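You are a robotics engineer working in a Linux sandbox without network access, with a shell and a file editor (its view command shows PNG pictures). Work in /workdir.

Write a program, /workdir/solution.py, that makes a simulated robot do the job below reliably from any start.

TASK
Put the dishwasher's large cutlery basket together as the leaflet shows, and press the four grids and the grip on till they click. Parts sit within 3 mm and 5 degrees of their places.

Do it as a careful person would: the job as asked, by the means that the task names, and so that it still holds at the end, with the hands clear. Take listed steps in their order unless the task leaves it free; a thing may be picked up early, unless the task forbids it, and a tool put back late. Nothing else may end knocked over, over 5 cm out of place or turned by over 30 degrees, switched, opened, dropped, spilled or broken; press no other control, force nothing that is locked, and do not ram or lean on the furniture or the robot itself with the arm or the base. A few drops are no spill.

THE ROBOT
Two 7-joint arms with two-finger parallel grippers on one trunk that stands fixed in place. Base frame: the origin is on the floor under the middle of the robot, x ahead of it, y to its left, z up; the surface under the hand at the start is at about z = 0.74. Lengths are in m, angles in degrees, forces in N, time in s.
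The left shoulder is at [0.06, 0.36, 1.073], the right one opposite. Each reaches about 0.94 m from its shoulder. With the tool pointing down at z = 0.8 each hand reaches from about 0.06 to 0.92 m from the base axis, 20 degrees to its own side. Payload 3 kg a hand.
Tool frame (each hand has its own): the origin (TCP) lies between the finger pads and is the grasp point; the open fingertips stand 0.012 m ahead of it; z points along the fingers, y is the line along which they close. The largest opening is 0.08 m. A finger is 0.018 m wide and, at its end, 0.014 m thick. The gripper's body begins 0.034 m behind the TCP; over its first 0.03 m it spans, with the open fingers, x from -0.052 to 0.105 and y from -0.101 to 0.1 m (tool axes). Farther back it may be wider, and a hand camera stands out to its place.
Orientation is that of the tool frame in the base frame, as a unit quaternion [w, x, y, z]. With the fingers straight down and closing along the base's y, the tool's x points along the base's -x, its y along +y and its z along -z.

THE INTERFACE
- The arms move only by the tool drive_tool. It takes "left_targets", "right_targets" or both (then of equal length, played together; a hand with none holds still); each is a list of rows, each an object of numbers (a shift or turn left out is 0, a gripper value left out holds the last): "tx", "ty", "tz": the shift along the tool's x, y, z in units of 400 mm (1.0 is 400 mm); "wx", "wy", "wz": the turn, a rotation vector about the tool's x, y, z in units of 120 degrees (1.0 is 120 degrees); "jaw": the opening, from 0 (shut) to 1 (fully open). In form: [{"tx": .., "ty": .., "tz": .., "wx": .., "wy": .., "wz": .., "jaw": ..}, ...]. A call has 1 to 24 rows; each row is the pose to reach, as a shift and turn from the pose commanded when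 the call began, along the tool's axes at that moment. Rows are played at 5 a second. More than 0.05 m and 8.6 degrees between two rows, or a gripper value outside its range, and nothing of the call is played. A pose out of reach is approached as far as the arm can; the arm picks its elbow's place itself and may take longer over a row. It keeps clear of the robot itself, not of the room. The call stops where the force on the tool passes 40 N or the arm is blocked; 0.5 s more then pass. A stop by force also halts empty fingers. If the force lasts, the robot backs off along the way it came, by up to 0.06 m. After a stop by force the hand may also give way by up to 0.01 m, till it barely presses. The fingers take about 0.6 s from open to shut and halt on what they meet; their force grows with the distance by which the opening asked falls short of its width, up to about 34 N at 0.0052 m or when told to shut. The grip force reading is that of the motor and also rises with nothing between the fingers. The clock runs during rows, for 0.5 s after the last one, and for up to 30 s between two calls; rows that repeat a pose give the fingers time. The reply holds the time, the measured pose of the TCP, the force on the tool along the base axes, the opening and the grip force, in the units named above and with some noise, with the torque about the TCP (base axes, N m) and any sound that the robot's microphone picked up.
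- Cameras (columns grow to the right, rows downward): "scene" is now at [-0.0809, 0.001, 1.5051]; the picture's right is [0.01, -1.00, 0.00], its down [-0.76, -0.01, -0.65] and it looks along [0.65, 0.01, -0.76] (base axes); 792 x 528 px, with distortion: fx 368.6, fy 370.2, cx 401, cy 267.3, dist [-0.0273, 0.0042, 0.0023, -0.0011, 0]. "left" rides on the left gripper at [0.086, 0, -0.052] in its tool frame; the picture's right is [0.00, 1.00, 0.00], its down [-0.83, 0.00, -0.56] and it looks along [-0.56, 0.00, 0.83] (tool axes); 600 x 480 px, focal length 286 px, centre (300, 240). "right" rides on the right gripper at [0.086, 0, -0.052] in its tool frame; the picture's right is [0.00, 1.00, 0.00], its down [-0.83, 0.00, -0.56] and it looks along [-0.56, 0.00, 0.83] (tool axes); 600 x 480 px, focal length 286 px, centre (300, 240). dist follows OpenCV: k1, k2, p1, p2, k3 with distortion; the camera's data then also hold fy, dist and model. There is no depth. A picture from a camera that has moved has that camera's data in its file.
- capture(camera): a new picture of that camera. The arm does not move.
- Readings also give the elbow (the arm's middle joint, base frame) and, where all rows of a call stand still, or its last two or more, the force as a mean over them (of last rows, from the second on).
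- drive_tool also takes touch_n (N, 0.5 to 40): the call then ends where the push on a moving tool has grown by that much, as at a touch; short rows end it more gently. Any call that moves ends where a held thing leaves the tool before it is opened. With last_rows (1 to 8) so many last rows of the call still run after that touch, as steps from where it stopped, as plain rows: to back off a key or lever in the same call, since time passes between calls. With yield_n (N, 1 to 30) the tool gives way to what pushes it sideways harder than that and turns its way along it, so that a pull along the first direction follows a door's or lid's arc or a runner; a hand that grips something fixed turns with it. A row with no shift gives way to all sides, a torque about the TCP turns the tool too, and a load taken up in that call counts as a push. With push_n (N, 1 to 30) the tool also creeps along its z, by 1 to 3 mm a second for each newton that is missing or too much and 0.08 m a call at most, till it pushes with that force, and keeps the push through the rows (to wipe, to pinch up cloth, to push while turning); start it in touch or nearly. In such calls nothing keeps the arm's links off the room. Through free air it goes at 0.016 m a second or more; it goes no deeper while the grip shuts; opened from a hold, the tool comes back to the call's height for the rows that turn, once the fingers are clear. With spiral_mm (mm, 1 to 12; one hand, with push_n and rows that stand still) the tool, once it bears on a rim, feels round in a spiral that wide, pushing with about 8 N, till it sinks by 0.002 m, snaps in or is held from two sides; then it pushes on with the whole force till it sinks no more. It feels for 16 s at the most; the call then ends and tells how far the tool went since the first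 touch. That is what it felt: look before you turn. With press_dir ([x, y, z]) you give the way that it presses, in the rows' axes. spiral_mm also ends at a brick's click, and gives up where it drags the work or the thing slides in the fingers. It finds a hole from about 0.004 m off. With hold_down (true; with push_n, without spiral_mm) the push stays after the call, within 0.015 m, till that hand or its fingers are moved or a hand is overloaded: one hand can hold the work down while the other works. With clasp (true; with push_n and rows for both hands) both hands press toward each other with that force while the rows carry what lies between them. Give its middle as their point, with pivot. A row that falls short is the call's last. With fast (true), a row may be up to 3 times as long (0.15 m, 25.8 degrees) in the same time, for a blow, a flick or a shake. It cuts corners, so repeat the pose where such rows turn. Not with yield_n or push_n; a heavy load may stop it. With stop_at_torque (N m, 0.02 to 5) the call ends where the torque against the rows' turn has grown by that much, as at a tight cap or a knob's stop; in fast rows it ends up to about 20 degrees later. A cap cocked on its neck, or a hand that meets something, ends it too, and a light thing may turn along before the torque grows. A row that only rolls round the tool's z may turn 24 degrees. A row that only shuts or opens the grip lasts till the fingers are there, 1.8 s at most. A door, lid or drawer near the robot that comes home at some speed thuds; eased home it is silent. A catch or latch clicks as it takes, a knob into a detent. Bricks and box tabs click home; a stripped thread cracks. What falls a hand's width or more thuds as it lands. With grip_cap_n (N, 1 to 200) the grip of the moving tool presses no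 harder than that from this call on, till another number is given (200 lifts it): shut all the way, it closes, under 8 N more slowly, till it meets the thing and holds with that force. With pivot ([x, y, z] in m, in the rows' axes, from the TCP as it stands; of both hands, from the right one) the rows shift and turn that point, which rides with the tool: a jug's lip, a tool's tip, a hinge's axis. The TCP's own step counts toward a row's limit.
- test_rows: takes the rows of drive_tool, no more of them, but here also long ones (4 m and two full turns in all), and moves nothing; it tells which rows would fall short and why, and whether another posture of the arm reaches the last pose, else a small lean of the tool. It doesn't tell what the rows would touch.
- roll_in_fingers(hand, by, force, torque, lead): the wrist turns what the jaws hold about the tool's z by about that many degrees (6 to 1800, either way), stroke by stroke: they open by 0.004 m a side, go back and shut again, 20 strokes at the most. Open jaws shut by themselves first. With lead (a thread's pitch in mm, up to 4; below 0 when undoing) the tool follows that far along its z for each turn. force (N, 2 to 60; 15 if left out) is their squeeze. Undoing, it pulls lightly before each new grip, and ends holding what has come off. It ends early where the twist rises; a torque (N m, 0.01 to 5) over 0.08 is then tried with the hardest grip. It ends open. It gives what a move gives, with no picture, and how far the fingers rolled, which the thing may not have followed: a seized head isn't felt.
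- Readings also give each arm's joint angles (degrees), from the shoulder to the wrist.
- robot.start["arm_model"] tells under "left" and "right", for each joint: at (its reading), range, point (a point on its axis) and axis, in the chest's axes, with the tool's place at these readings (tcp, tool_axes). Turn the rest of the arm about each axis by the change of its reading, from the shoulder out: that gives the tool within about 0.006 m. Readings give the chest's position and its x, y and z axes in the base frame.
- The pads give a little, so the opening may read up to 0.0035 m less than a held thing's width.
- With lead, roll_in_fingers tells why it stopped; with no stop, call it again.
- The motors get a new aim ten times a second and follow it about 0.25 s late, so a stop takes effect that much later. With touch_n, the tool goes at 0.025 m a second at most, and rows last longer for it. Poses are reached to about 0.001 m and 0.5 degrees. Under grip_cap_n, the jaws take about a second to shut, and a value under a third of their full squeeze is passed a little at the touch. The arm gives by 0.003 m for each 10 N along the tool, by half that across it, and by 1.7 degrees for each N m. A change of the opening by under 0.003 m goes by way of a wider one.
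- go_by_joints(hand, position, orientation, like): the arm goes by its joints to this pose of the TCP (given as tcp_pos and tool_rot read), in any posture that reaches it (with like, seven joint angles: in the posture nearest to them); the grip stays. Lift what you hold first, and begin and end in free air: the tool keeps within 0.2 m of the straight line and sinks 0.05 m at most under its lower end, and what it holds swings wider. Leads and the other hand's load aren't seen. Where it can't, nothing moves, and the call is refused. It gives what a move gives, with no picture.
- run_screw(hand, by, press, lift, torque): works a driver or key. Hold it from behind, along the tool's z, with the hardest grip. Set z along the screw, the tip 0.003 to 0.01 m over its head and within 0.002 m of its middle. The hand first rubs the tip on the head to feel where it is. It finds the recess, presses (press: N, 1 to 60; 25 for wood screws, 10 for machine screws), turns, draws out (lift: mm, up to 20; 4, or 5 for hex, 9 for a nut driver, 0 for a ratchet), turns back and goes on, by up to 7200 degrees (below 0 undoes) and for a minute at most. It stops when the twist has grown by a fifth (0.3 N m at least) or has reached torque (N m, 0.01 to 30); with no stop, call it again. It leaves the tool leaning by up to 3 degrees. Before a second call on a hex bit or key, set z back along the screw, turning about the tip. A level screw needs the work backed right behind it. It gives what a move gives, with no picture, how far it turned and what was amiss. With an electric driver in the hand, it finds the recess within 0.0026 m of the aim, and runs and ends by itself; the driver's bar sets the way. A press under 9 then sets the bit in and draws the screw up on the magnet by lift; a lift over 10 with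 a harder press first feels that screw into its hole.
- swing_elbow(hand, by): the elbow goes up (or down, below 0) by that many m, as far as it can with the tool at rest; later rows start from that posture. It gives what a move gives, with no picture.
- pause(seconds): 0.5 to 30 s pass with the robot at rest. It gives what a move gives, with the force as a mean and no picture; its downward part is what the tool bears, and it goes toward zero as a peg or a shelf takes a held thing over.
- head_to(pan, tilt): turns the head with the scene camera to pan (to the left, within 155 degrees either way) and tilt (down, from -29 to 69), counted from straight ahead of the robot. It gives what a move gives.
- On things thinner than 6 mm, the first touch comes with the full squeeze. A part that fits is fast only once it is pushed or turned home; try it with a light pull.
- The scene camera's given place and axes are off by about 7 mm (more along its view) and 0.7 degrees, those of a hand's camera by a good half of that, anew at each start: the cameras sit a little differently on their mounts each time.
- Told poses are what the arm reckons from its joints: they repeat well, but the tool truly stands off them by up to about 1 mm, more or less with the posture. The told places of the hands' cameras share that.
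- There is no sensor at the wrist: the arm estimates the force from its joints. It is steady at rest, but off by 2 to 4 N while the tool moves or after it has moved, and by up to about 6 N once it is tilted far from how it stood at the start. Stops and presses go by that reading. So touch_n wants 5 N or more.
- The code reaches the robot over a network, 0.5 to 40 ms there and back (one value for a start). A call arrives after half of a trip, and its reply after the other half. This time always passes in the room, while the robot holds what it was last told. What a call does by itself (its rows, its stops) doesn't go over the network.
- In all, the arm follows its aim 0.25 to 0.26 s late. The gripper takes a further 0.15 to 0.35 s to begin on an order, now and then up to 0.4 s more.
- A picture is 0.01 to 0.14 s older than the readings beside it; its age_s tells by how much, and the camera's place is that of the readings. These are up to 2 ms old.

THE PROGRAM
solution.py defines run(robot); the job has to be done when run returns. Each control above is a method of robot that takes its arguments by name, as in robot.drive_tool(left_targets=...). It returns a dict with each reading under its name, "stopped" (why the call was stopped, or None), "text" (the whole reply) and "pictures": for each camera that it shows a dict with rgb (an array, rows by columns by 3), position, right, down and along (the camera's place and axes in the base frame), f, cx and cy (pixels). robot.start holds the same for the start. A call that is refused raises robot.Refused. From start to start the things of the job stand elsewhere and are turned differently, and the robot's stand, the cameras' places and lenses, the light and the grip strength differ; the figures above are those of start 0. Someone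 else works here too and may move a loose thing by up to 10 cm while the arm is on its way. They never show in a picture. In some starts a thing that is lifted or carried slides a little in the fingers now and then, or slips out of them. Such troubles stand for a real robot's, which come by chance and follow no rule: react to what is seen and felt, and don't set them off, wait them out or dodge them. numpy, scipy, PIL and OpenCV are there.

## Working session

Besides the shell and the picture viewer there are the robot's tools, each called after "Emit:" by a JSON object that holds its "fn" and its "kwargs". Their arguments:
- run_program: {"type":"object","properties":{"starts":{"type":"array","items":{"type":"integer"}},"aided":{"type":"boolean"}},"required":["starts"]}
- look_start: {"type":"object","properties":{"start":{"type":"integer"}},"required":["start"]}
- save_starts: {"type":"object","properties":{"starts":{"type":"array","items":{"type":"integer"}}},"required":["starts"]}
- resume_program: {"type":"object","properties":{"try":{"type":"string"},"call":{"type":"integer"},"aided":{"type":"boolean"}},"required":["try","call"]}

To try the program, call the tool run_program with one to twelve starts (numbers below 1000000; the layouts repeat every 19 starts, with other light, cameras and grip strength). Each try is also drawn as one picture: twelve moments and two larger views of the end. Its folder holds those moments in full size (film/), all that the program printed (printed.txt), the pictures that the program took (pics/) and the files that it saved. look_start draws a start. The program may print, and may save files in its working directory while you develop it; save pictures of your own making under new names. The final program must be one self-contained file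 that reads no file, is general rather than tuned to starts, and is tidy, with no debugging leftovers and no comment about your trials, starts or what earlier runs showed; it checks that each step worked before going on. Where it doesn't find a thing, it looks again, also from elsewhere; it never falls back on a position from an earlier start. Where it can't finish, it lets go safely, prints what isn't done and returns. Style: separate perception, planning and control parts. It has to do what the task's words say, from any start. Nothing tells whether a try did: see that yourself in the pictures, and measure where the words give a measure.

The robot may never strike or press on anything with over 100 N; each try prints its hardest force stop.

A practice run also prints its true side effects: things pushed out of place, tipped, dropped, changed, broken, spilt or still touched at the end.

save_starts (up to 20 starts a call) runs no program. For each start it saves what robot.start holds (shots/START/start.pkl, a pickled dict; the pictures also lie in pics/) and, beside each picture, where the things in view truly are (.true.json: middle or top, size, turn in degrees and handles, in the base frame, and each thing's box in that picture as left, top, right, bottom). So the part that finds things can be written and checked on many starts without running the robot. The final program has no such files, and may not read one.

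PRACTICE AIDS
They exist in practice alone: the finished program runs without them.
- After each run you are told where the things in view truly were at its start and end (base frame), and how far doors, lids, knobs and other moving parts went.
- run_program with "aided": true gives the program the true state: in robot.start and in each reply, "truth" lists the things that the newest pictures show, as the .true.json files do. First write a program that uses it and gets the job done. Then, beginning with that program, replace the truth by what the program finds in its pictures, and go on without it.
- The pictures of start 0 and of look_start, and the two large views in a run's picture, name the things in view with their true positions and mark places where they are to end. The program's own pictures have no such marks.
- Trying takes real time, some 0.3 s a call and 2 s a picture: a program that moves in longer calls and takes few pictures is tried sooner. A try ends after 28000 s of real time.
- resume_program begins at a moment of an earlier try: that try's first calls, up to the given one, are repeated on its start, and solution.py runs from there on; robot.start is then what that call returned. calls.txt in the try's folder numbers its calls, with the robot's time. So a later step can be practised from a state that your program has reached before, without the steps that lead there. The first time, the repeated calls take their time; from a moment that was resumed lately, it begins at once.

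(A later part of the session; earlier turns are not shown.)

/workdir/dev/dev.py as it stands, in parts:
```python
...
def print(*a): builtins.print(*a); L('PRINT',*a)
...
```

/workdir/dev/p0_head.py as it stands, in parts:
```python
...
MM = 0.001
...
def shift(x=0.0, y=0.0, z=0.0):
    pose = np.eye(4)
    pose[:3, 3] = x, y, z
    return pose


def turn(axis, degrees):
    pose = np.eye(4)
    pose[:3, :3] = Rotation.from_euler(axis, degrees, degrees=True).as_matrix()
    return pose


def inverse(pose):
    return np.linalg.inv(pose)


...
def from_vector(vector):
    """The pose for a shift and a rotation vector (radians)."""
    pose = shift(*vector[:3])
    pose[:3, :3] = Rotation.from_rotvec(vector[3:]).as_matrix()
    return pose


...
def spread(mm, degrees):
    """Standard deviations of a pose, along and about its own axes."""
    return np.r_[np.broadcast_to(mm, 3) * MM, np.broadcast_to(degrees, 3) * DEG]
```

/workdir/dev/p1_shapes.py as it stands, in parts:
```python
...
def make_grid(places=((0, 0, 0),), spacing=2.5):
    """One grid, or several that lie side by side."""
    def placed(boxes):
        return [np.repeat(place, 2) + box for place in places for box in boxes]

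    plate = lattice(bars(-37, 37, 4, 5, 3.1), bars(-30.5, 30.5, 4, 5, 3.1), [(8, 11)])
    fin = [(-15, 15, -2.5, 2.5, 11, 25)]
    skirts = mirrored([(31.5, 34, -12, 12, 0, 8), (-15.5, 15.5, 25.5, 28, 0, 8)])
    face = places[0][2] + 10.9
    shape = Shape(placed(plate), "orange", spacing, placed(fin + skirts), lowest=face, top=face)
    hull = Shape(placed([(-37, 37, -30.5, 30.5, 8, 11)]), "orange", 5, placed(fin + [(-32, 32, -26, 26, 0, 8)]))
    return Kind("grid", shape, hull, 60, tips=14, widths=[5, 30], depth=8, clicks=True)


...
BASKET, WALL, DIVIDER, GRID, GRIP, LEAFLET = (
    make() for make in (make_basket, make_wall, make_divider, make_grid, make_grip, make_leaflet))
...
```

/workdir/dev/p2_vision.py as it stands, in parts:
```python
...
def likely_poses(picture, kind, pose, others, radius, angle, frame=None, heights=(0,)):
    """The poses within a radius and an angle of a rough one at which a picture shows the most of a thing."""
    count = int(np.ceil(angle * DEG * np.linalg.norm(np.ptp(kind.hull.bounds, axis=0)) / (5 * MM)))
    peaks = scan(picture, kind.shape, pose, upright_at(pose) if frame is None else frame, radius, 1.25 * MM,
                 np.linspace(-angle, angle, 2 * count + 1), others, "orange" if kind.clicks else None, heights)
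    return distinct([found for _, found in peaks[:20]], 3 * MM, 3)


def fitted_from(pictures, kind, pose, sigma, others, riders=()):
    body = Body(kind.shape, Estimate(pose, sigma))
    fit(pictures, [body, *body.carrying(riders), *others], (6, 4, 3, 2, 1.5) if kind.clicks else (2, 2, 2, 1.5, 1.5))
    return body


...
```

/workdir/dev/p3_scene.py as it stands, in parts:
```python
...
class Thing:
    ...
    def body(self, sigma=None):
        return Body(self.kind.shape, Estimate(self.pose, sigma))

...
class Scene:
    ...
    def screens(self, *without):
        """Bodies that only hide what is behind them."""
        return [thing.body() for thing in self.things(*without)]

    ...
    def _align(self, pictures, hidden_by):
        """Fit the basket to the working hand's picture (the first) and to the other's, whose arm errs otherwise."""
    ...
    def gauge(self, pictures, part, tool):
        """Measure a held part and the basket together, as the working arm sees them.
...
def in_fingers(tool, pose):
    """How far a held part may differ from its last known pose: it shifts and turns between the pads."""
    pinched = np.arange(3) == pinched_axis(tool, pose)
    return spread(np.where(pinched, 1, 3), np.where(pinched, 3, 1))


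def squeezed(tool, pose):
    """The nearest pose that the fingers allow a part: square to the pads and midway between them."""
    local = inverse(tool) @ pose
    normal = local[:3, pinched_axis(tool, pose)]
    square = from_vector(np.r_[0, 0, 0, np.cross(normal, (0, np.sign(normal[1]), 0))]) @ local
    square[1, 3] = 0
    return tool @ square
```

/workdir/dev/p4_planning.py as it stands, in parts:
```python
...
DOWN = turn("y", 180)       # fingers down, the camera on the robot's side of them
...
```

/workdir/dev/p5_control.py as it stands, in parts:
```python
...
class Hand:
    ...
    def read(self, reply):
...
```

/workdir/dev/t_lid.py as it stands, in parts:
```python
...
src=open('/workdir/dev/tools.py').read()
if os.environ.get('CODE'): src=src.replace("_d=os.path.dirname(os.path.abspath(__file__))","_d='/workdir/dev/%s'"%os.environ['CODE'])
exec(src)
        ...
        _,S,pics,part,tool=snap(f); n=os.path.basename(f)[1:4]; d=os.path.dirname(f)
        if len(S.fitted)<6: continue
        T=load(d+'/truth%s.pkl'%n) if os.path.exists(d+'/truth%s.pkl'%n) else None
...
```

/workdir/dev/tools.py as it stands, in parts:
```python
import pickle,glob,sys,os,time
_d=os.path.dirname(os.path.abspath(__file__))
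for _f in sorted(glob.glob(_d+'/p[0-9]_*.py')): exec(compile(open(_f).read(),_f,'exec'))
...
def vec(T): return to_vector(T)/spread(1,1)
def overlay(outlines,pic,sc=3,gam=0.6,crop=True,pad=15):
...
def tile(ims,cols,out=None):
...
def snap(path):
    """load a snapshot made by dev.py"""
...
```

```bash
cd /workdir/dev; cat > t124.py <<'EOF'
exec(open('/workdir/dev/tools.py').read())
_fit=fit; last=[]
def fit(*a):
    o=_fit(*a); last[:]=o; return o
ims=[]
for s in sys.argv[2:]:
    _,S,pics,part,tool=snap(sys.argv[1]+'/'+s); p0=part.pose
    S.gauge(pics,part,tool); print(vec(inverse(p0)@part.pose),[(o.body.shape.tone,int((o.room>0).sum()),int((o.good&(o.room>0)).sum())) for o in last], last[1].body.estimate.error/spread(1,1))
    ims+=[overlay(last,pics[0],2,crop=False)[::1,::1],overlay(last,pics[1],3,pad=30)]
tile(ims,2,'a')
EOF
export OMP_NUM_THREADS=1; python3 t124.py 038_start124 s281 s314
```

```text
[-0.91  0.08  0.07  0.13 -0.49 -0.14] [('dark', 406, 167), ('orange', 216, 97), ('orange', 197, 140), ('dark', 135, 90), ('orange', 112, 94), ('orange', 130, 89)] [0.16 0.04 0.08 0.16 0.21 0.09]
[ 4.85  0.15 -0.26  0.35 -0.17 -0.04] [('dark', 466, 233), ('orange', 193, 89), ('orange', 206, 145), ('dark', 157, 106), ('orange', 57, 43), ('orange', 93, 69)] [0.18 0.04 0.09 0.22 0.22 0.1 ]
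```

View /workdir/pics/a.png

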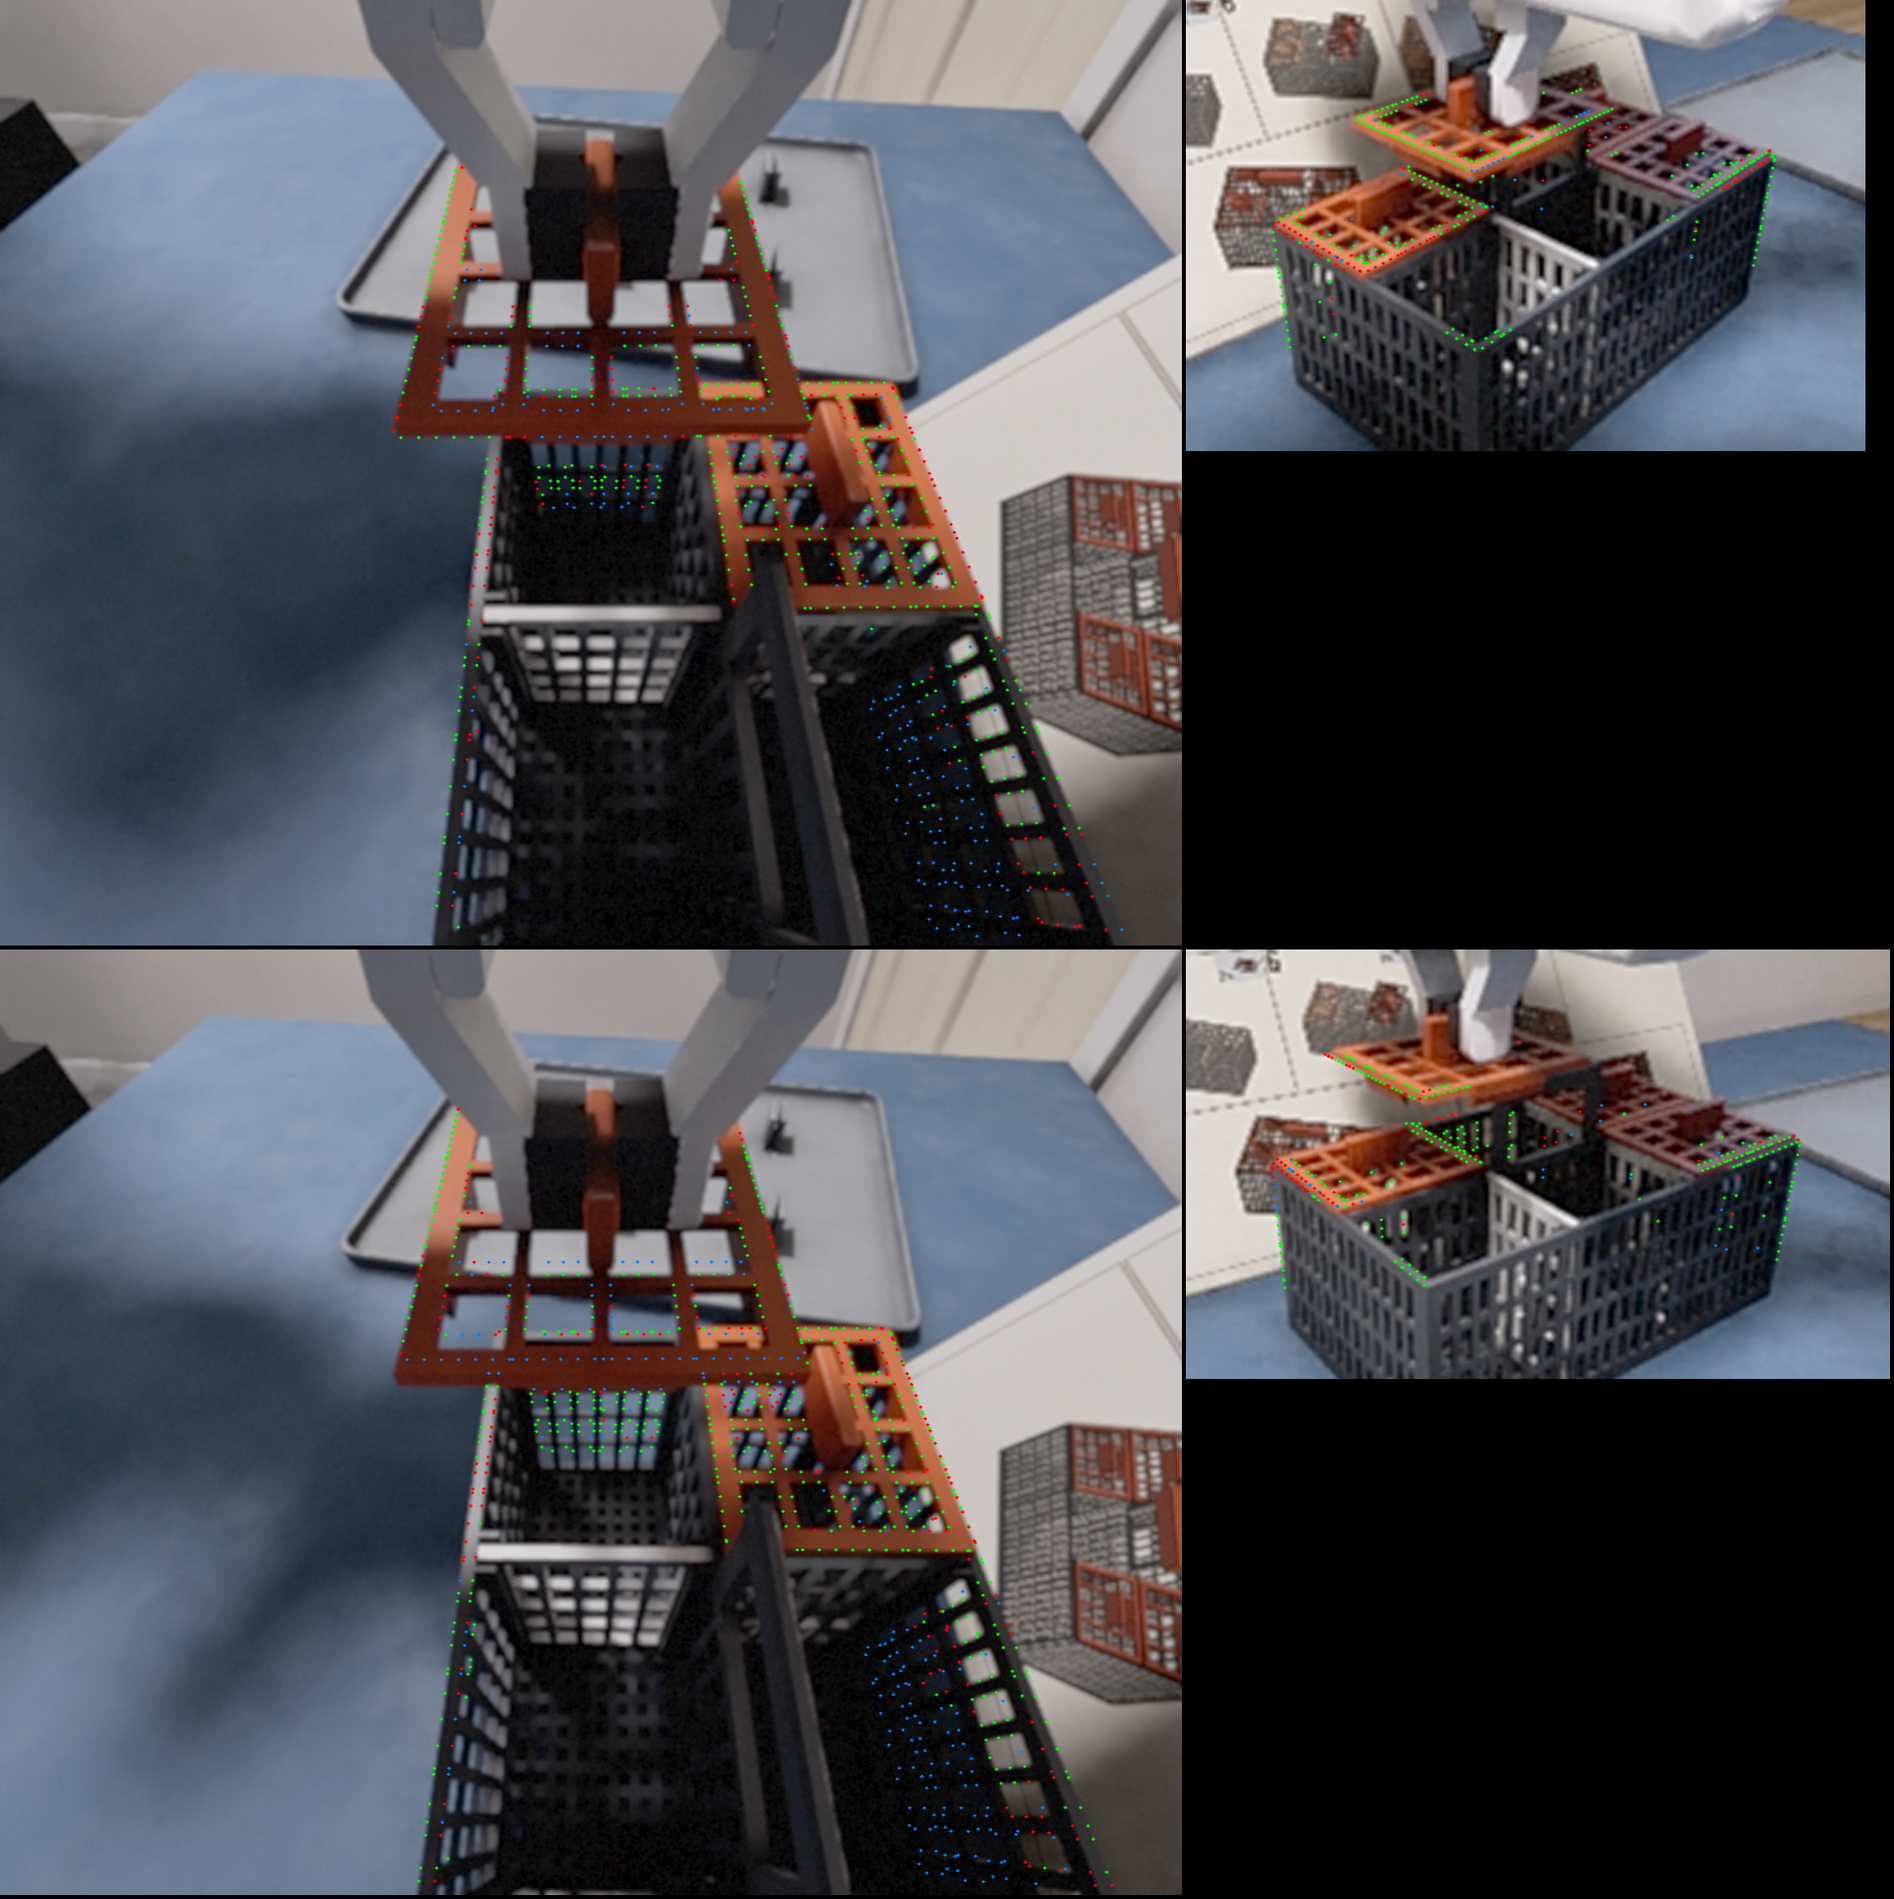

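```bash
cd /workdir/dev; mkdir -p vA vB; cp p[0-9]_*.py vA/; cp p[0-9]_*.py vB/
python3 - <<'EOF'
s=open('/workdir/dev/vB/p1_shapes.py').read()
assert s.count('lowest=face, top=face')==1
open('/workdir/dev/vB/p1_shapes.py','w').write(s.replace('lowest=face, top=face','lowest=face - 3 * (len(places) == 1 and spacing < 3), top=face'))
EOF
sed -i "s/if len(S.fitted)<6: continue/if len(S.fitted)<int(os.environ.get('FROM',6)): continue/" t_lid.py
export OMP_NUM_THREADS=1 OPENBLAS_NUM_THREADS=1
(CODE=vB FROM=5 python3 t_lid.py /tmp/b124.pkl 038_start124 | sed 's/|.*|/|/' > /tmp/b124.txt) &
(CODE=vB FROM=5 python3 t_lid.py /tmp/b030.pkl '030_*' | sed 's/|.*|/|/' > /tmp/b030.txt); wait; cat /tmp/b124.txt /tmp/b030.txt
```

```text
tart124 209 3.9s True grid n=5 | 0.68/0.60/760 0.59/0.55/269 basket [-0.8 -0.6 -0.3] rel [ 1.8 -0.1 -0.3]
tart124 233 17.0s True grid n=6 | 0.64/0.46/638 0.41/0.25/146 basket [-0.7  0.5 -0.5] rel [-1.2 -1.1  1.1]
tart124 257 17.2s True grid n=7 | 0.73/0.53/934 0.70/0.39/249 basket [ 0.1  0.8 -0.3] rel [-1.2  0.0 -0.1]
tart124 281 12.6s True grid n=8 | 0.57/0.43/506 0.51/0.44/207 basket [-0.5  0.2 -0.3] rel [ 0.8 -0.3 -0.1]
tart124 290 12.0s True grid n=8 | 0.61/0.52/523 0.53/0.52/171 basket [-0.5  0.1 -0.2] rel [ 1.2  0.3  0.9]
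tart124 302 12.2s True grid n=8 | 0.58/0.48/475 0.48/0.43/154 basket [-0.4 -0.0 -0.2] rel [-2.5 -0.4  0.3]
tart124 314 13.0s True grid n=8 | 0.59/0.48/514 0.50/0.48/161 basket [-0.7  0.3 -0.3] rel [ 0.6  0.3  0.9]
tart124 326 13.2s True grid n=8 | 0.61/0.50/562 0.54/0.49/216 basket [-0.5  0.1 -0.3] rel [ 0.4  0.2  0.1]
tart124 335 3.4s True grid n=8 | 0.63/0.54/578 0.52/0.43/212 basket [-0.7  0.4 -0.3] rel [-0.1 -0.2  0.6]
tart124 344 11.3s True grid n=8 | 0.59/0.50/536 0.49/0.42/157 basket [-0.4  0.2 -0.2] rel [ 1.0  0.1  0.6]
tart124 362 12.5s True grid n=8 | 0.60/0.53/544 0.44/0.41/138 basket [-0.5  0.1 -0.2] rel [ 1.4  0.3  0.8]
tart124 374 11.9s True grid n=8 | 0.59/0.49/602 0.55/0.46/212 basket [-0.6  0.8 -0.3] rel [ 0.3 -0.1  0.2]
tart124 386 10.2s True grid n=8 | 0.59/0.48/517 0.57/0.49/242 basket [-0.5 -0.0 -0.2] rel [ 0.5  0.4  0.0]
tart124 398 11.7s True grid n=8 | 0.59/0.49/504 0.44/0.43/141 basket [-0.4  0.1 -0.2] rel [ 0.2 -0.4  0.6]
tart124 407 11.5s True grid n=8 | 0.60/0.54/541 0.49/0.41/155 basket [-0.3  0.3 -0.3] rel [ 0.6  0.5  0.1]
tart124 414 10.4s True grid n=8 | 0.64/0.56/403 0.65/0.59/246 basket [-0.5  0.3 -0.3] rel [ 0.0  0.1 -0.3]
tart124 439 3.5s True grip n=9 | 0.71/0.57/1190 0.84/0.73/102 basket [-0.6  0.3 -0.4] rel [-0.7 -0.5  0.0]
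tart118 205 16.4s True grid n=5 | 0.70/0.64/729 0.75/0.73/261 basket [-0.7 -0.4 -0.5] rel [ 0.1  0.0  0.2]
tart118 227 18.4s True grid n=6 | 0.69/0.56/697 0.74/0.67/259 basket [-0.6 -0.9 -0.7] rel [ 0.9 -0.1  0.8]
tart118 252 4.5s True grid n=7 | 0.73/0.60/993 0.58/0.48/271 basket [ 0.3 -0.2 -0.5] rel [ 0.0  0.3  0.8]
tart118 283 4.0s True grid n=8 | 0.72/0.62/909 0.70/0.69/253 basket [ 0.5 -0.8 -0.6] rel [ 1.0  0.1  0.2]
tart118 308 14.1s True grip n=9 | 0.70/0.51/1178 0.74/0.66/82 basket [ 0.1 -0.6 -0.4] rel [ 0.7 -0.0  0.3]
start75 195 3.5s True grid n=5 | 0.80/0.78/762 0.67/0.61/306 basket [ 0.1 -0.9 -0.3] rel [ 0.3 -0.5  0.2]
start75 218 4.0s True grid n=6 | 0.81/0.77/1056 0.70/0.65/310 basket [-0.8 -0.9 -0.3] rel [-0.1  0.4  0.3]
start75 244 3.7s True grid n=7 | 0.76/0.74/651 0.70/0.66/276 basket [-1.4 -1.2 -0.3] rel [-0.2  1.1  0.4]
start75 266 3.7s True grid n=8 | 0.77/0.69/949 0.72/0.67/291 basket [-0.5 -1.3 -0.3] rel [ 0.6 -1.4  0.2]
start75 302 3.7s True grip n=9 | 0.79/0.66/1339 0.91/0.90/86 basket [-0.5 -1.6 -0.1] rel [-0.1 -0.1  0.2]
start80 201 3.4s True grid n=5 | 0.76/0.73/806 0.78/0.72/283 basket [-0.6 -0.6  0.0] rel [-0.7 -0.2 -0.3]
start80 223 16.9s True grid n=6 | 0.75/0.49/770 0.71/0.63/249 basket [-0.3 -0.1  0.0] rel [ 0.1  0.5 -0.5]
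start80 247 4.3s True grid n=7 | 0.81/0.65/1111 0.76/0.70/339 basket [-0.8  0.1  0.3] rel [-0.2  0.3 -0.0]
start80 278 3.5s True grid n=8 | 0.77/0.63/975 0.72/0.68/302 basket [-0.5  0.7  0.3] rel [-0.5  0.2 -0.4]
start80 303 3.4s True grip n=9 | 0.78/0.56/1327 0.78/0.76/73 basket [-0.3  0.3  0.3] rel [-0.3  0.0 -0.6]
start94 197 3.1s True grid n=5 | 0.81/0.75/767 0.70/0.67/288 basket [-0.2  0.6  0.0] rel [ 0.0 -0.4 -0.1]
start94 220 3.3s True grid n=6 | 0.77/0.75/980 0.70/0.66/290 basket [-0.6  0.6 -0.0] rel [-0.1 -0.4 -0.1]
start94 246 3.2s True grid n=7 | 0.74/0.68/620 0.68/0.60/261 basket [-0.5  0.4  0.0] rel [-0.1 -0.3  0.6]
start94 268 3.8s True grid n=8 | 0.69/0.56/775 0.71/0.70/299 basket [-0.6  0.6  0.1] rel [ 0.3  0.4 -0.0]
start94 307 3.4s True grip n=9 | 0.74/0.57/1267 0.77/0.67/78 basket [-0.9  1.0 -0.1] rel [ 0.5  0.1  0.5]
```

```bash
cd /workdir/dev; cat > t124.py <<'EOF'
import os
src=open('/workdir/dev/tools.py').read()
if os.environ.get('CODE'): src=src.replace("_d=os.path.dirname(os.path.abspath(__file__))","_d='/workdir/dev/%s'"%os.environ['CODE'])
exec(src)
_fit=fit; last=[]
def fit(*a):
    o=_fit(*a); last[:]=o; return o
ims=[]
for s in sys.argv[1:]:
    _,S,pics,part,tool=snap(s); p0=part.pose
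    S.gauge(pics,part,tool); print(vec(inverse(p0)@part.pose),[(o.body.shape.tone,int((o.room>0).sum()),int((o.good&(o.room>0)).sum())) for o in last], last[1].body.estimate.error/spread(1,1))
    h=[o for o in last if o.body.shape is part.kind.shape]
    ims+=[overlay(h,pics[0],3,pad=20),overlay(h,pics[1],5,pad=20)]
tile(ims,2,'a')
EOF
export OMP_NUM_THREADS=1; CODE=vB python3 t124.py 038_start124/s233 038_start124/s302
```

```text
[-1.18  0.79 -0.92  0.46 -0.36  0.16] [('dark', 285, 172), ('orange', 250, 63), ('orange', 201, 148), ('dark', 458, 292), ('orange', 110, 83), ('orange', 57, 26)] [0.23 0.09 0.16 0.2  0.25 0.17]
[-1.59  0.4   0.02  0.69 -0.63 -0.  ] [('dark', 419, 200), ('orange', 253, 110), ('orange', 194, 136), ('dark', 149, 95), ('orange', 65, 44), ('orange', 54, 44)] [0.15 0.04 0.09 0.17 0.21 0.09]
```

View /workdir/pics/a.png

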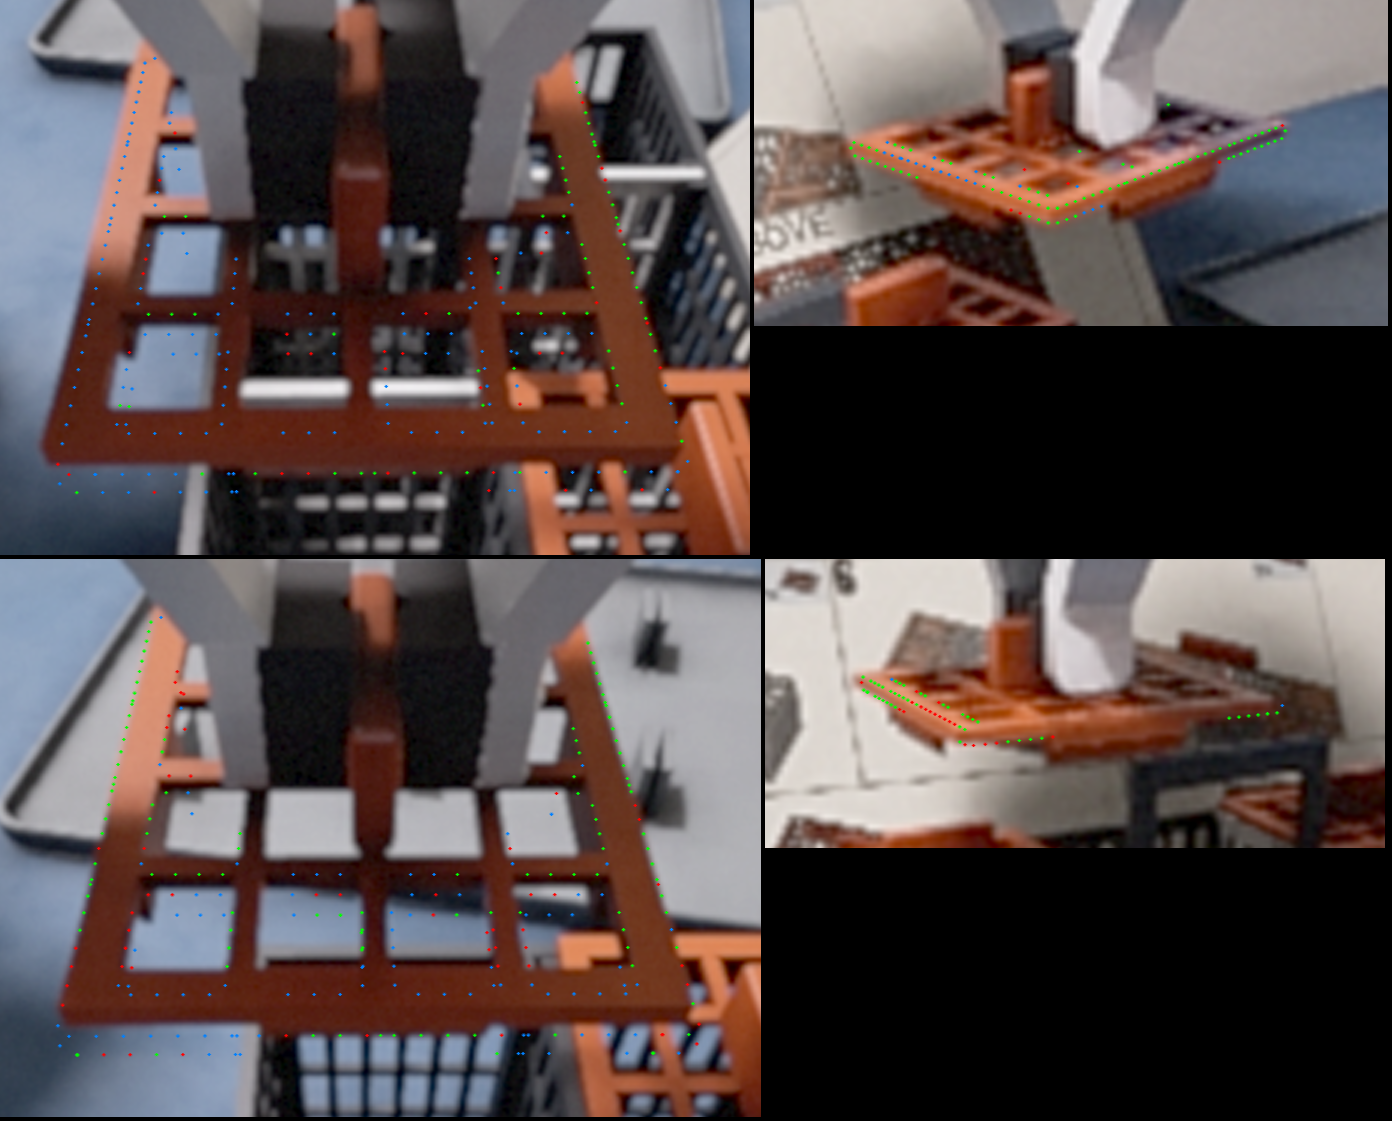

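```bash
cd /workdir/dev; grep -n "calibrate" ../runs/038_start124/log.txt | cut -c1-200; cat > t124b.py <<'EOF'
import os
src=open('/workdir/dev/tools.py').read()
if os.environ.get('CODE'): src=src.replace("_d=os.path.dirname(os.path.abspath(__file__))","_d='/workdir/dev/%s'"%os.environ['CODE'])
exec(src)
ims=[]
for s in sys.argv[1:]:
    _,S,pics,part,tool=snap(s); p0=part.pose
    S._align(pics,[part.body()]); print(s,'tool in part',vec(inverse(p0)@tool@DOWN),'sway',vec(pics[1].sway.pose))
    for p in pics:
        c=likely_poses(p,GRID,p0,S.screens(),7.5*MM,4,tool@turn('x',90))[:3]
        print(' scan',[vec(inverse(p0)@x)[[0,2,4]] for x in c])
        bs=[fitted_from([p],GRID,p0@shift(x*MM,0,z*MM),in_fingers(tool,p0),S.screens()) for x in (-3,-1.5,0,1.5,3) for z in (-2,0,2)]
        bs.sort(key=lambda b:-b.merit)
        for b in bs[:3]: print('   ',vec(inverse(p0)@b.pose),'%.2f/%d'%(b.support,b.count))
        o=fit([p],[bs[0],*S.screens()],(2,1.5)); ims.append(overlay(o,p,3 if p is pics[0] else 5,pad=20))
tile(ims,2,'a')
EOF
export OMP_NUM_THREADS=1; CODE=vB python3 t124b.py 038_start124/s233 038_start124/s302
```

```text
36:  > calibrate 17.6s True [ 2.29 -2.66  1.57 -0.06 -0.31  0.42] 0.65/0.62/2241 basket [754.    6.2 740. ] yaw 96.9 lean 0.0 err [-1.   0.2  0. ] -0.1
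50:  > calibrate 6.0s True [-2.22  0.04  4.4   0.14 -0.08 -0.23] 0.80/0.77/2460 basket [754.8   6.5 740. ] yaw 97.1 lean 0.0 err [-0.2  0.5  0. ] 0.1
038_start124/s233 tool in part [ 0.62  0.84 26.24  0.06  0.13 -0.07] sway [ 0.58 -0.35 -0.28  0.05 -0.15 -0.09]
 scan [array([-4.32,  2.61,  4.  ]), array([ 3.41, -1.26, -2.  ]), array([-1.24,  2.5 ,  0.  ])]
    [-1.48  1.34  1.54  0.91  1.64  0.92] 0.42/103
    [-1.56  1.33  1.58  0.94  1.72  0.91] 0.42/101
    [ 3.04  0.54 -1.5   0.03 -1.2   0.48] 0.41/95
 scan [array([-1.59, -3.75, -2.  ]), array([-2.17, -1.21,  2.  ]), array([-9.34, -3.63,  4.  ])]
    [-0.27  0.66 -0.46  0.11 -0.16  0.04] 0.85/117
    [-0.48  0.46 -0.59  0.15 -0.18  0.05] 0.84/119
    [-0.92  0.31 -0.68  0.11 -0.05 -0.14] 0.84/116
038_start124/s302 tool in part [-0.24 -0.14 25.48  0.08 -0.16 -0.24] sway [-0.09 -0.   -1.27 -0.02 -0.06 -0.08]
 scan [array([1.25, 0.  , 0.  ]), array([ 3.03,  0.08, -4.  ]), array([-0.53,  0.05,  4.  ])]
    [ 1.63  0.43 -0.06  0.76 -0.25 -0.02] 0.52/123
    [ 1.18  0.42 -0.15  0.49  0.31  0.19] 0.49/119
    [ 1.2   0.42 -0.14  0.5   0.29  0.2 ] 0.49/115
 scan [array([1.25, 0.  , 0.  ]), array([0.72, 2.55, 4.  ]), array([ 1.78, -2.42, -4.  ])]
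    [ 0.04 -0.12  0.14  0.16 -0.69 -0.56] 0.88/58
    [ 1.16 -0.01  0.57 -0.18 -1.29 -0.11] 0.88/56
    [ 1.72  0.05  0.71 -0.31 -1.27 -0.23] 0.86/56
```

View /workdir/pics/a.png

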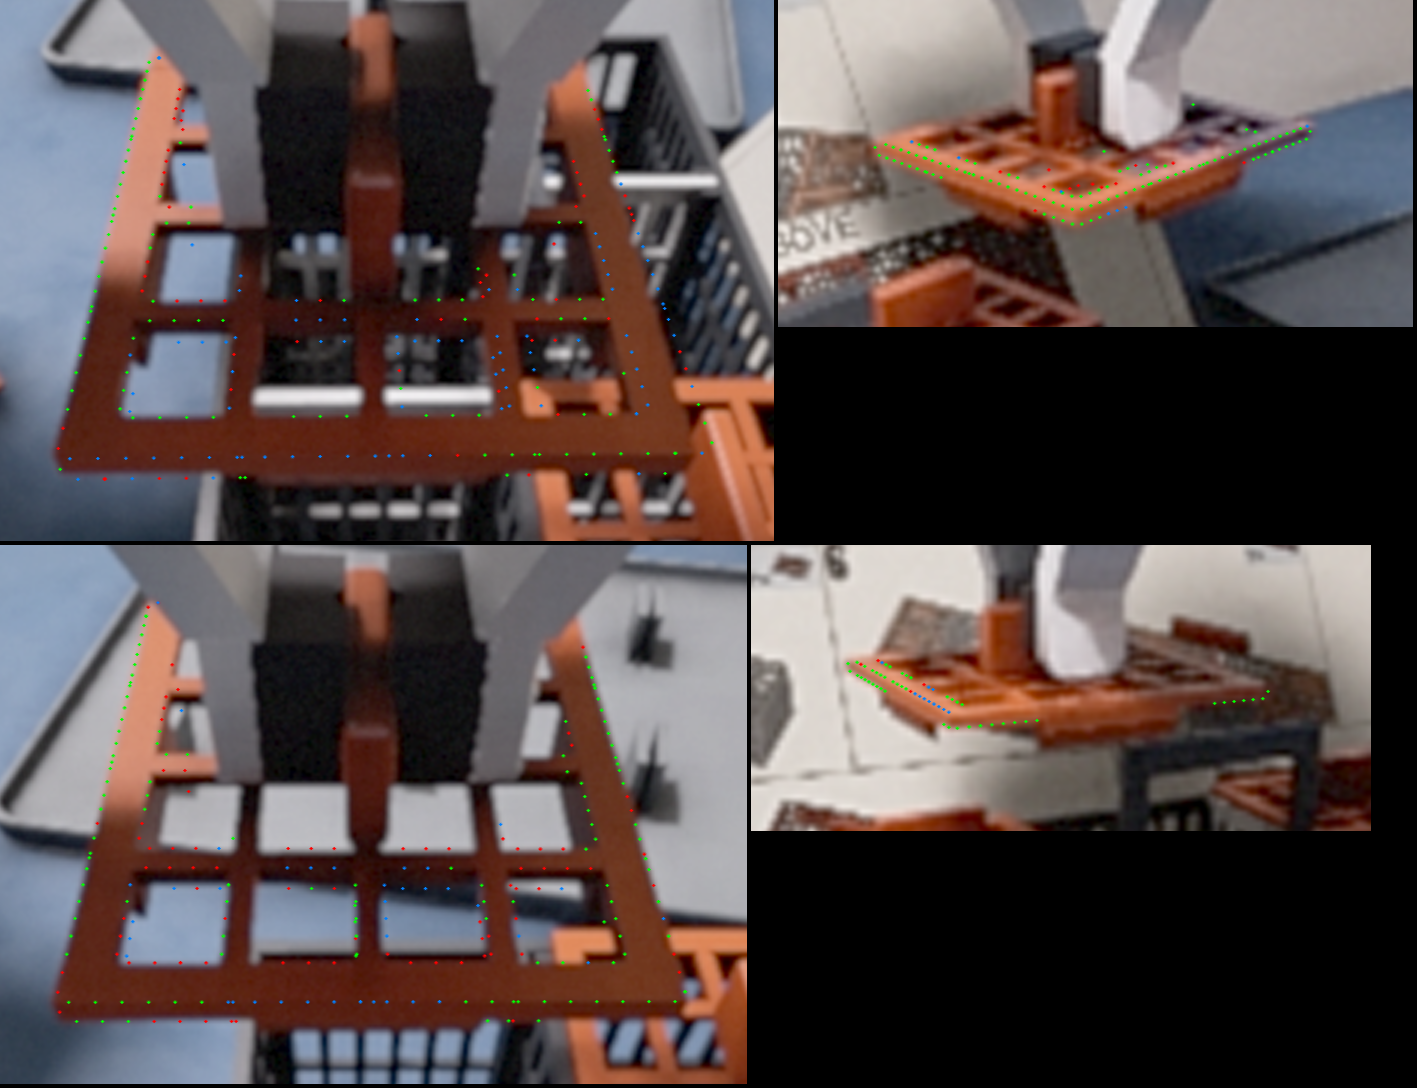

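```bash
cd /workdir/dev; cat > t124c.py <<'EOF'
import os
src=open('/workdir/dev/tools.py').read()
if os.environ.get('CODE'): src=src.replace("_d=os.path.dirname(os.path.abspath(__file__))","_d='/workdir/dev/%s'"%os.environ['CODE'])
exec(src)
ims=[]; rng=np.random.default_rng(0)
for s in sys.argv[1:]:
    _,S,pics,part,tool=snap(s); p0=squeezed(tool,part.pose); p=pics[0]
    print(s,p.focal,p.centre,p.dist,vec(p.mount.pose))
    bs=[fitted_from([p],GRID,p0@from_vector(rng.normal(size=6)*spread((1.5,.7,1.5),(.4,.8,.4))),in_fingers(tool,p0),[]) for k in range(120)]
    bs.sort(key=lambda b:-b.merit)
    for b in bs[:5]: print('   ',vec(inverse(p0)@b.pose),'%.2f/%d'%(b.support,b.count))
    o=fit([p],[bs[0]],(2,1.5)); ims.append(overlay(o,p,4,pad=10))
tile(ims,2,'a')
EOF
export OMP_NUM_THREADS=1; CODE=vB python3 t124c.py 038_start124/s233 038_start124/s302 038_start124/s257 030_start80/s247
```

```text
038_start124/s233 [286.5 286.5] [299.5 239.5] [0. 0. 0. 0. 0.] [ 2.29 -2.66  1.57 -0.06 -0.31  0.42]
    [ 0.28  0.86  0.77 -0.12  0.05  0.13] 0.54/135
    [ 0.2   0.88  0.8  -0.2   0.13  0.04] 0.54/132
    [ 0.29  0.86  0.76 -0.1   0.03  0.14] 0.53/133
    [ 0.29  0.86  0.78 -0.07  0.03  0.12] 0.53/132
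    [ 0.21  0.87  0.84 -0.27  0.06  0.01] 0.53/132
038_start124/s302 [286.5 286.5] [299.5 239.5] [0. 0. 0. 0. 0.] [ 2.29 -2.66  1.57 -0.06 -0.31  0.42]
    [ 1.52  0.56  0.    0.62 -0.24  0.23] 0.53/132
    [ 1.45  0.56  0.02  0.6  -0.2   0.23] 0.53/133
    [ 1.48  0.56 -0.01  0.46 -0.23  0.2 ] 0.52/129
    [ 1.48  0.56  0.02  0.55 -0.26  0.21] 0.51/128
    [ 1.37  0.56  0.02  0.64 -0.14  0.28] 0.51/129
038_start124/s257 [286.5 286.5] [299.5 239.5] [0. 0. 0. 0. 0.] [-2.22  0.04  4.4   0.14 -0.08 -0.23]
    [ 0.63 -0.1   0.7  -0.1  -1.45  0.08] 0.85/211
    [ 0.62 -0.09  0.66 -0.07 -1.48  0.06] 0.85/213
    [ 0.62 -0.1   0.69 -0.13 -1.45  0.09] 0.85/210
    [ 0.62 -0.1   0.68 -0.13 -1.46  0.1 ] 0.85/210
    [ 0.61 -0.1   0.69 -0.12 -1.44  0.08] 0.85/210
030_start80/s247 [286.5 286.5] [299.5 239.5] [0. 0. 0. 0. 0.] [ 2.02  1.99 -2.    0.37  0.29 -0.41]
    [-0.34  0.62  0.31 -0.26 -0.35  0.15] 0.83/213
    [-0.33  0.62  0.31 -0.26 -0.36  0.15] 0.82/212
    [-0.34  0.62  0.31 -0.26 -0.33  0.14] 0.82/212
    [-0.34  0.62  0.31 -0.24 -0.34  0.13] 0.82/212
    [-0.33  0.62  0.31 -0.25 -0.35  0.13] 0.82/212
```

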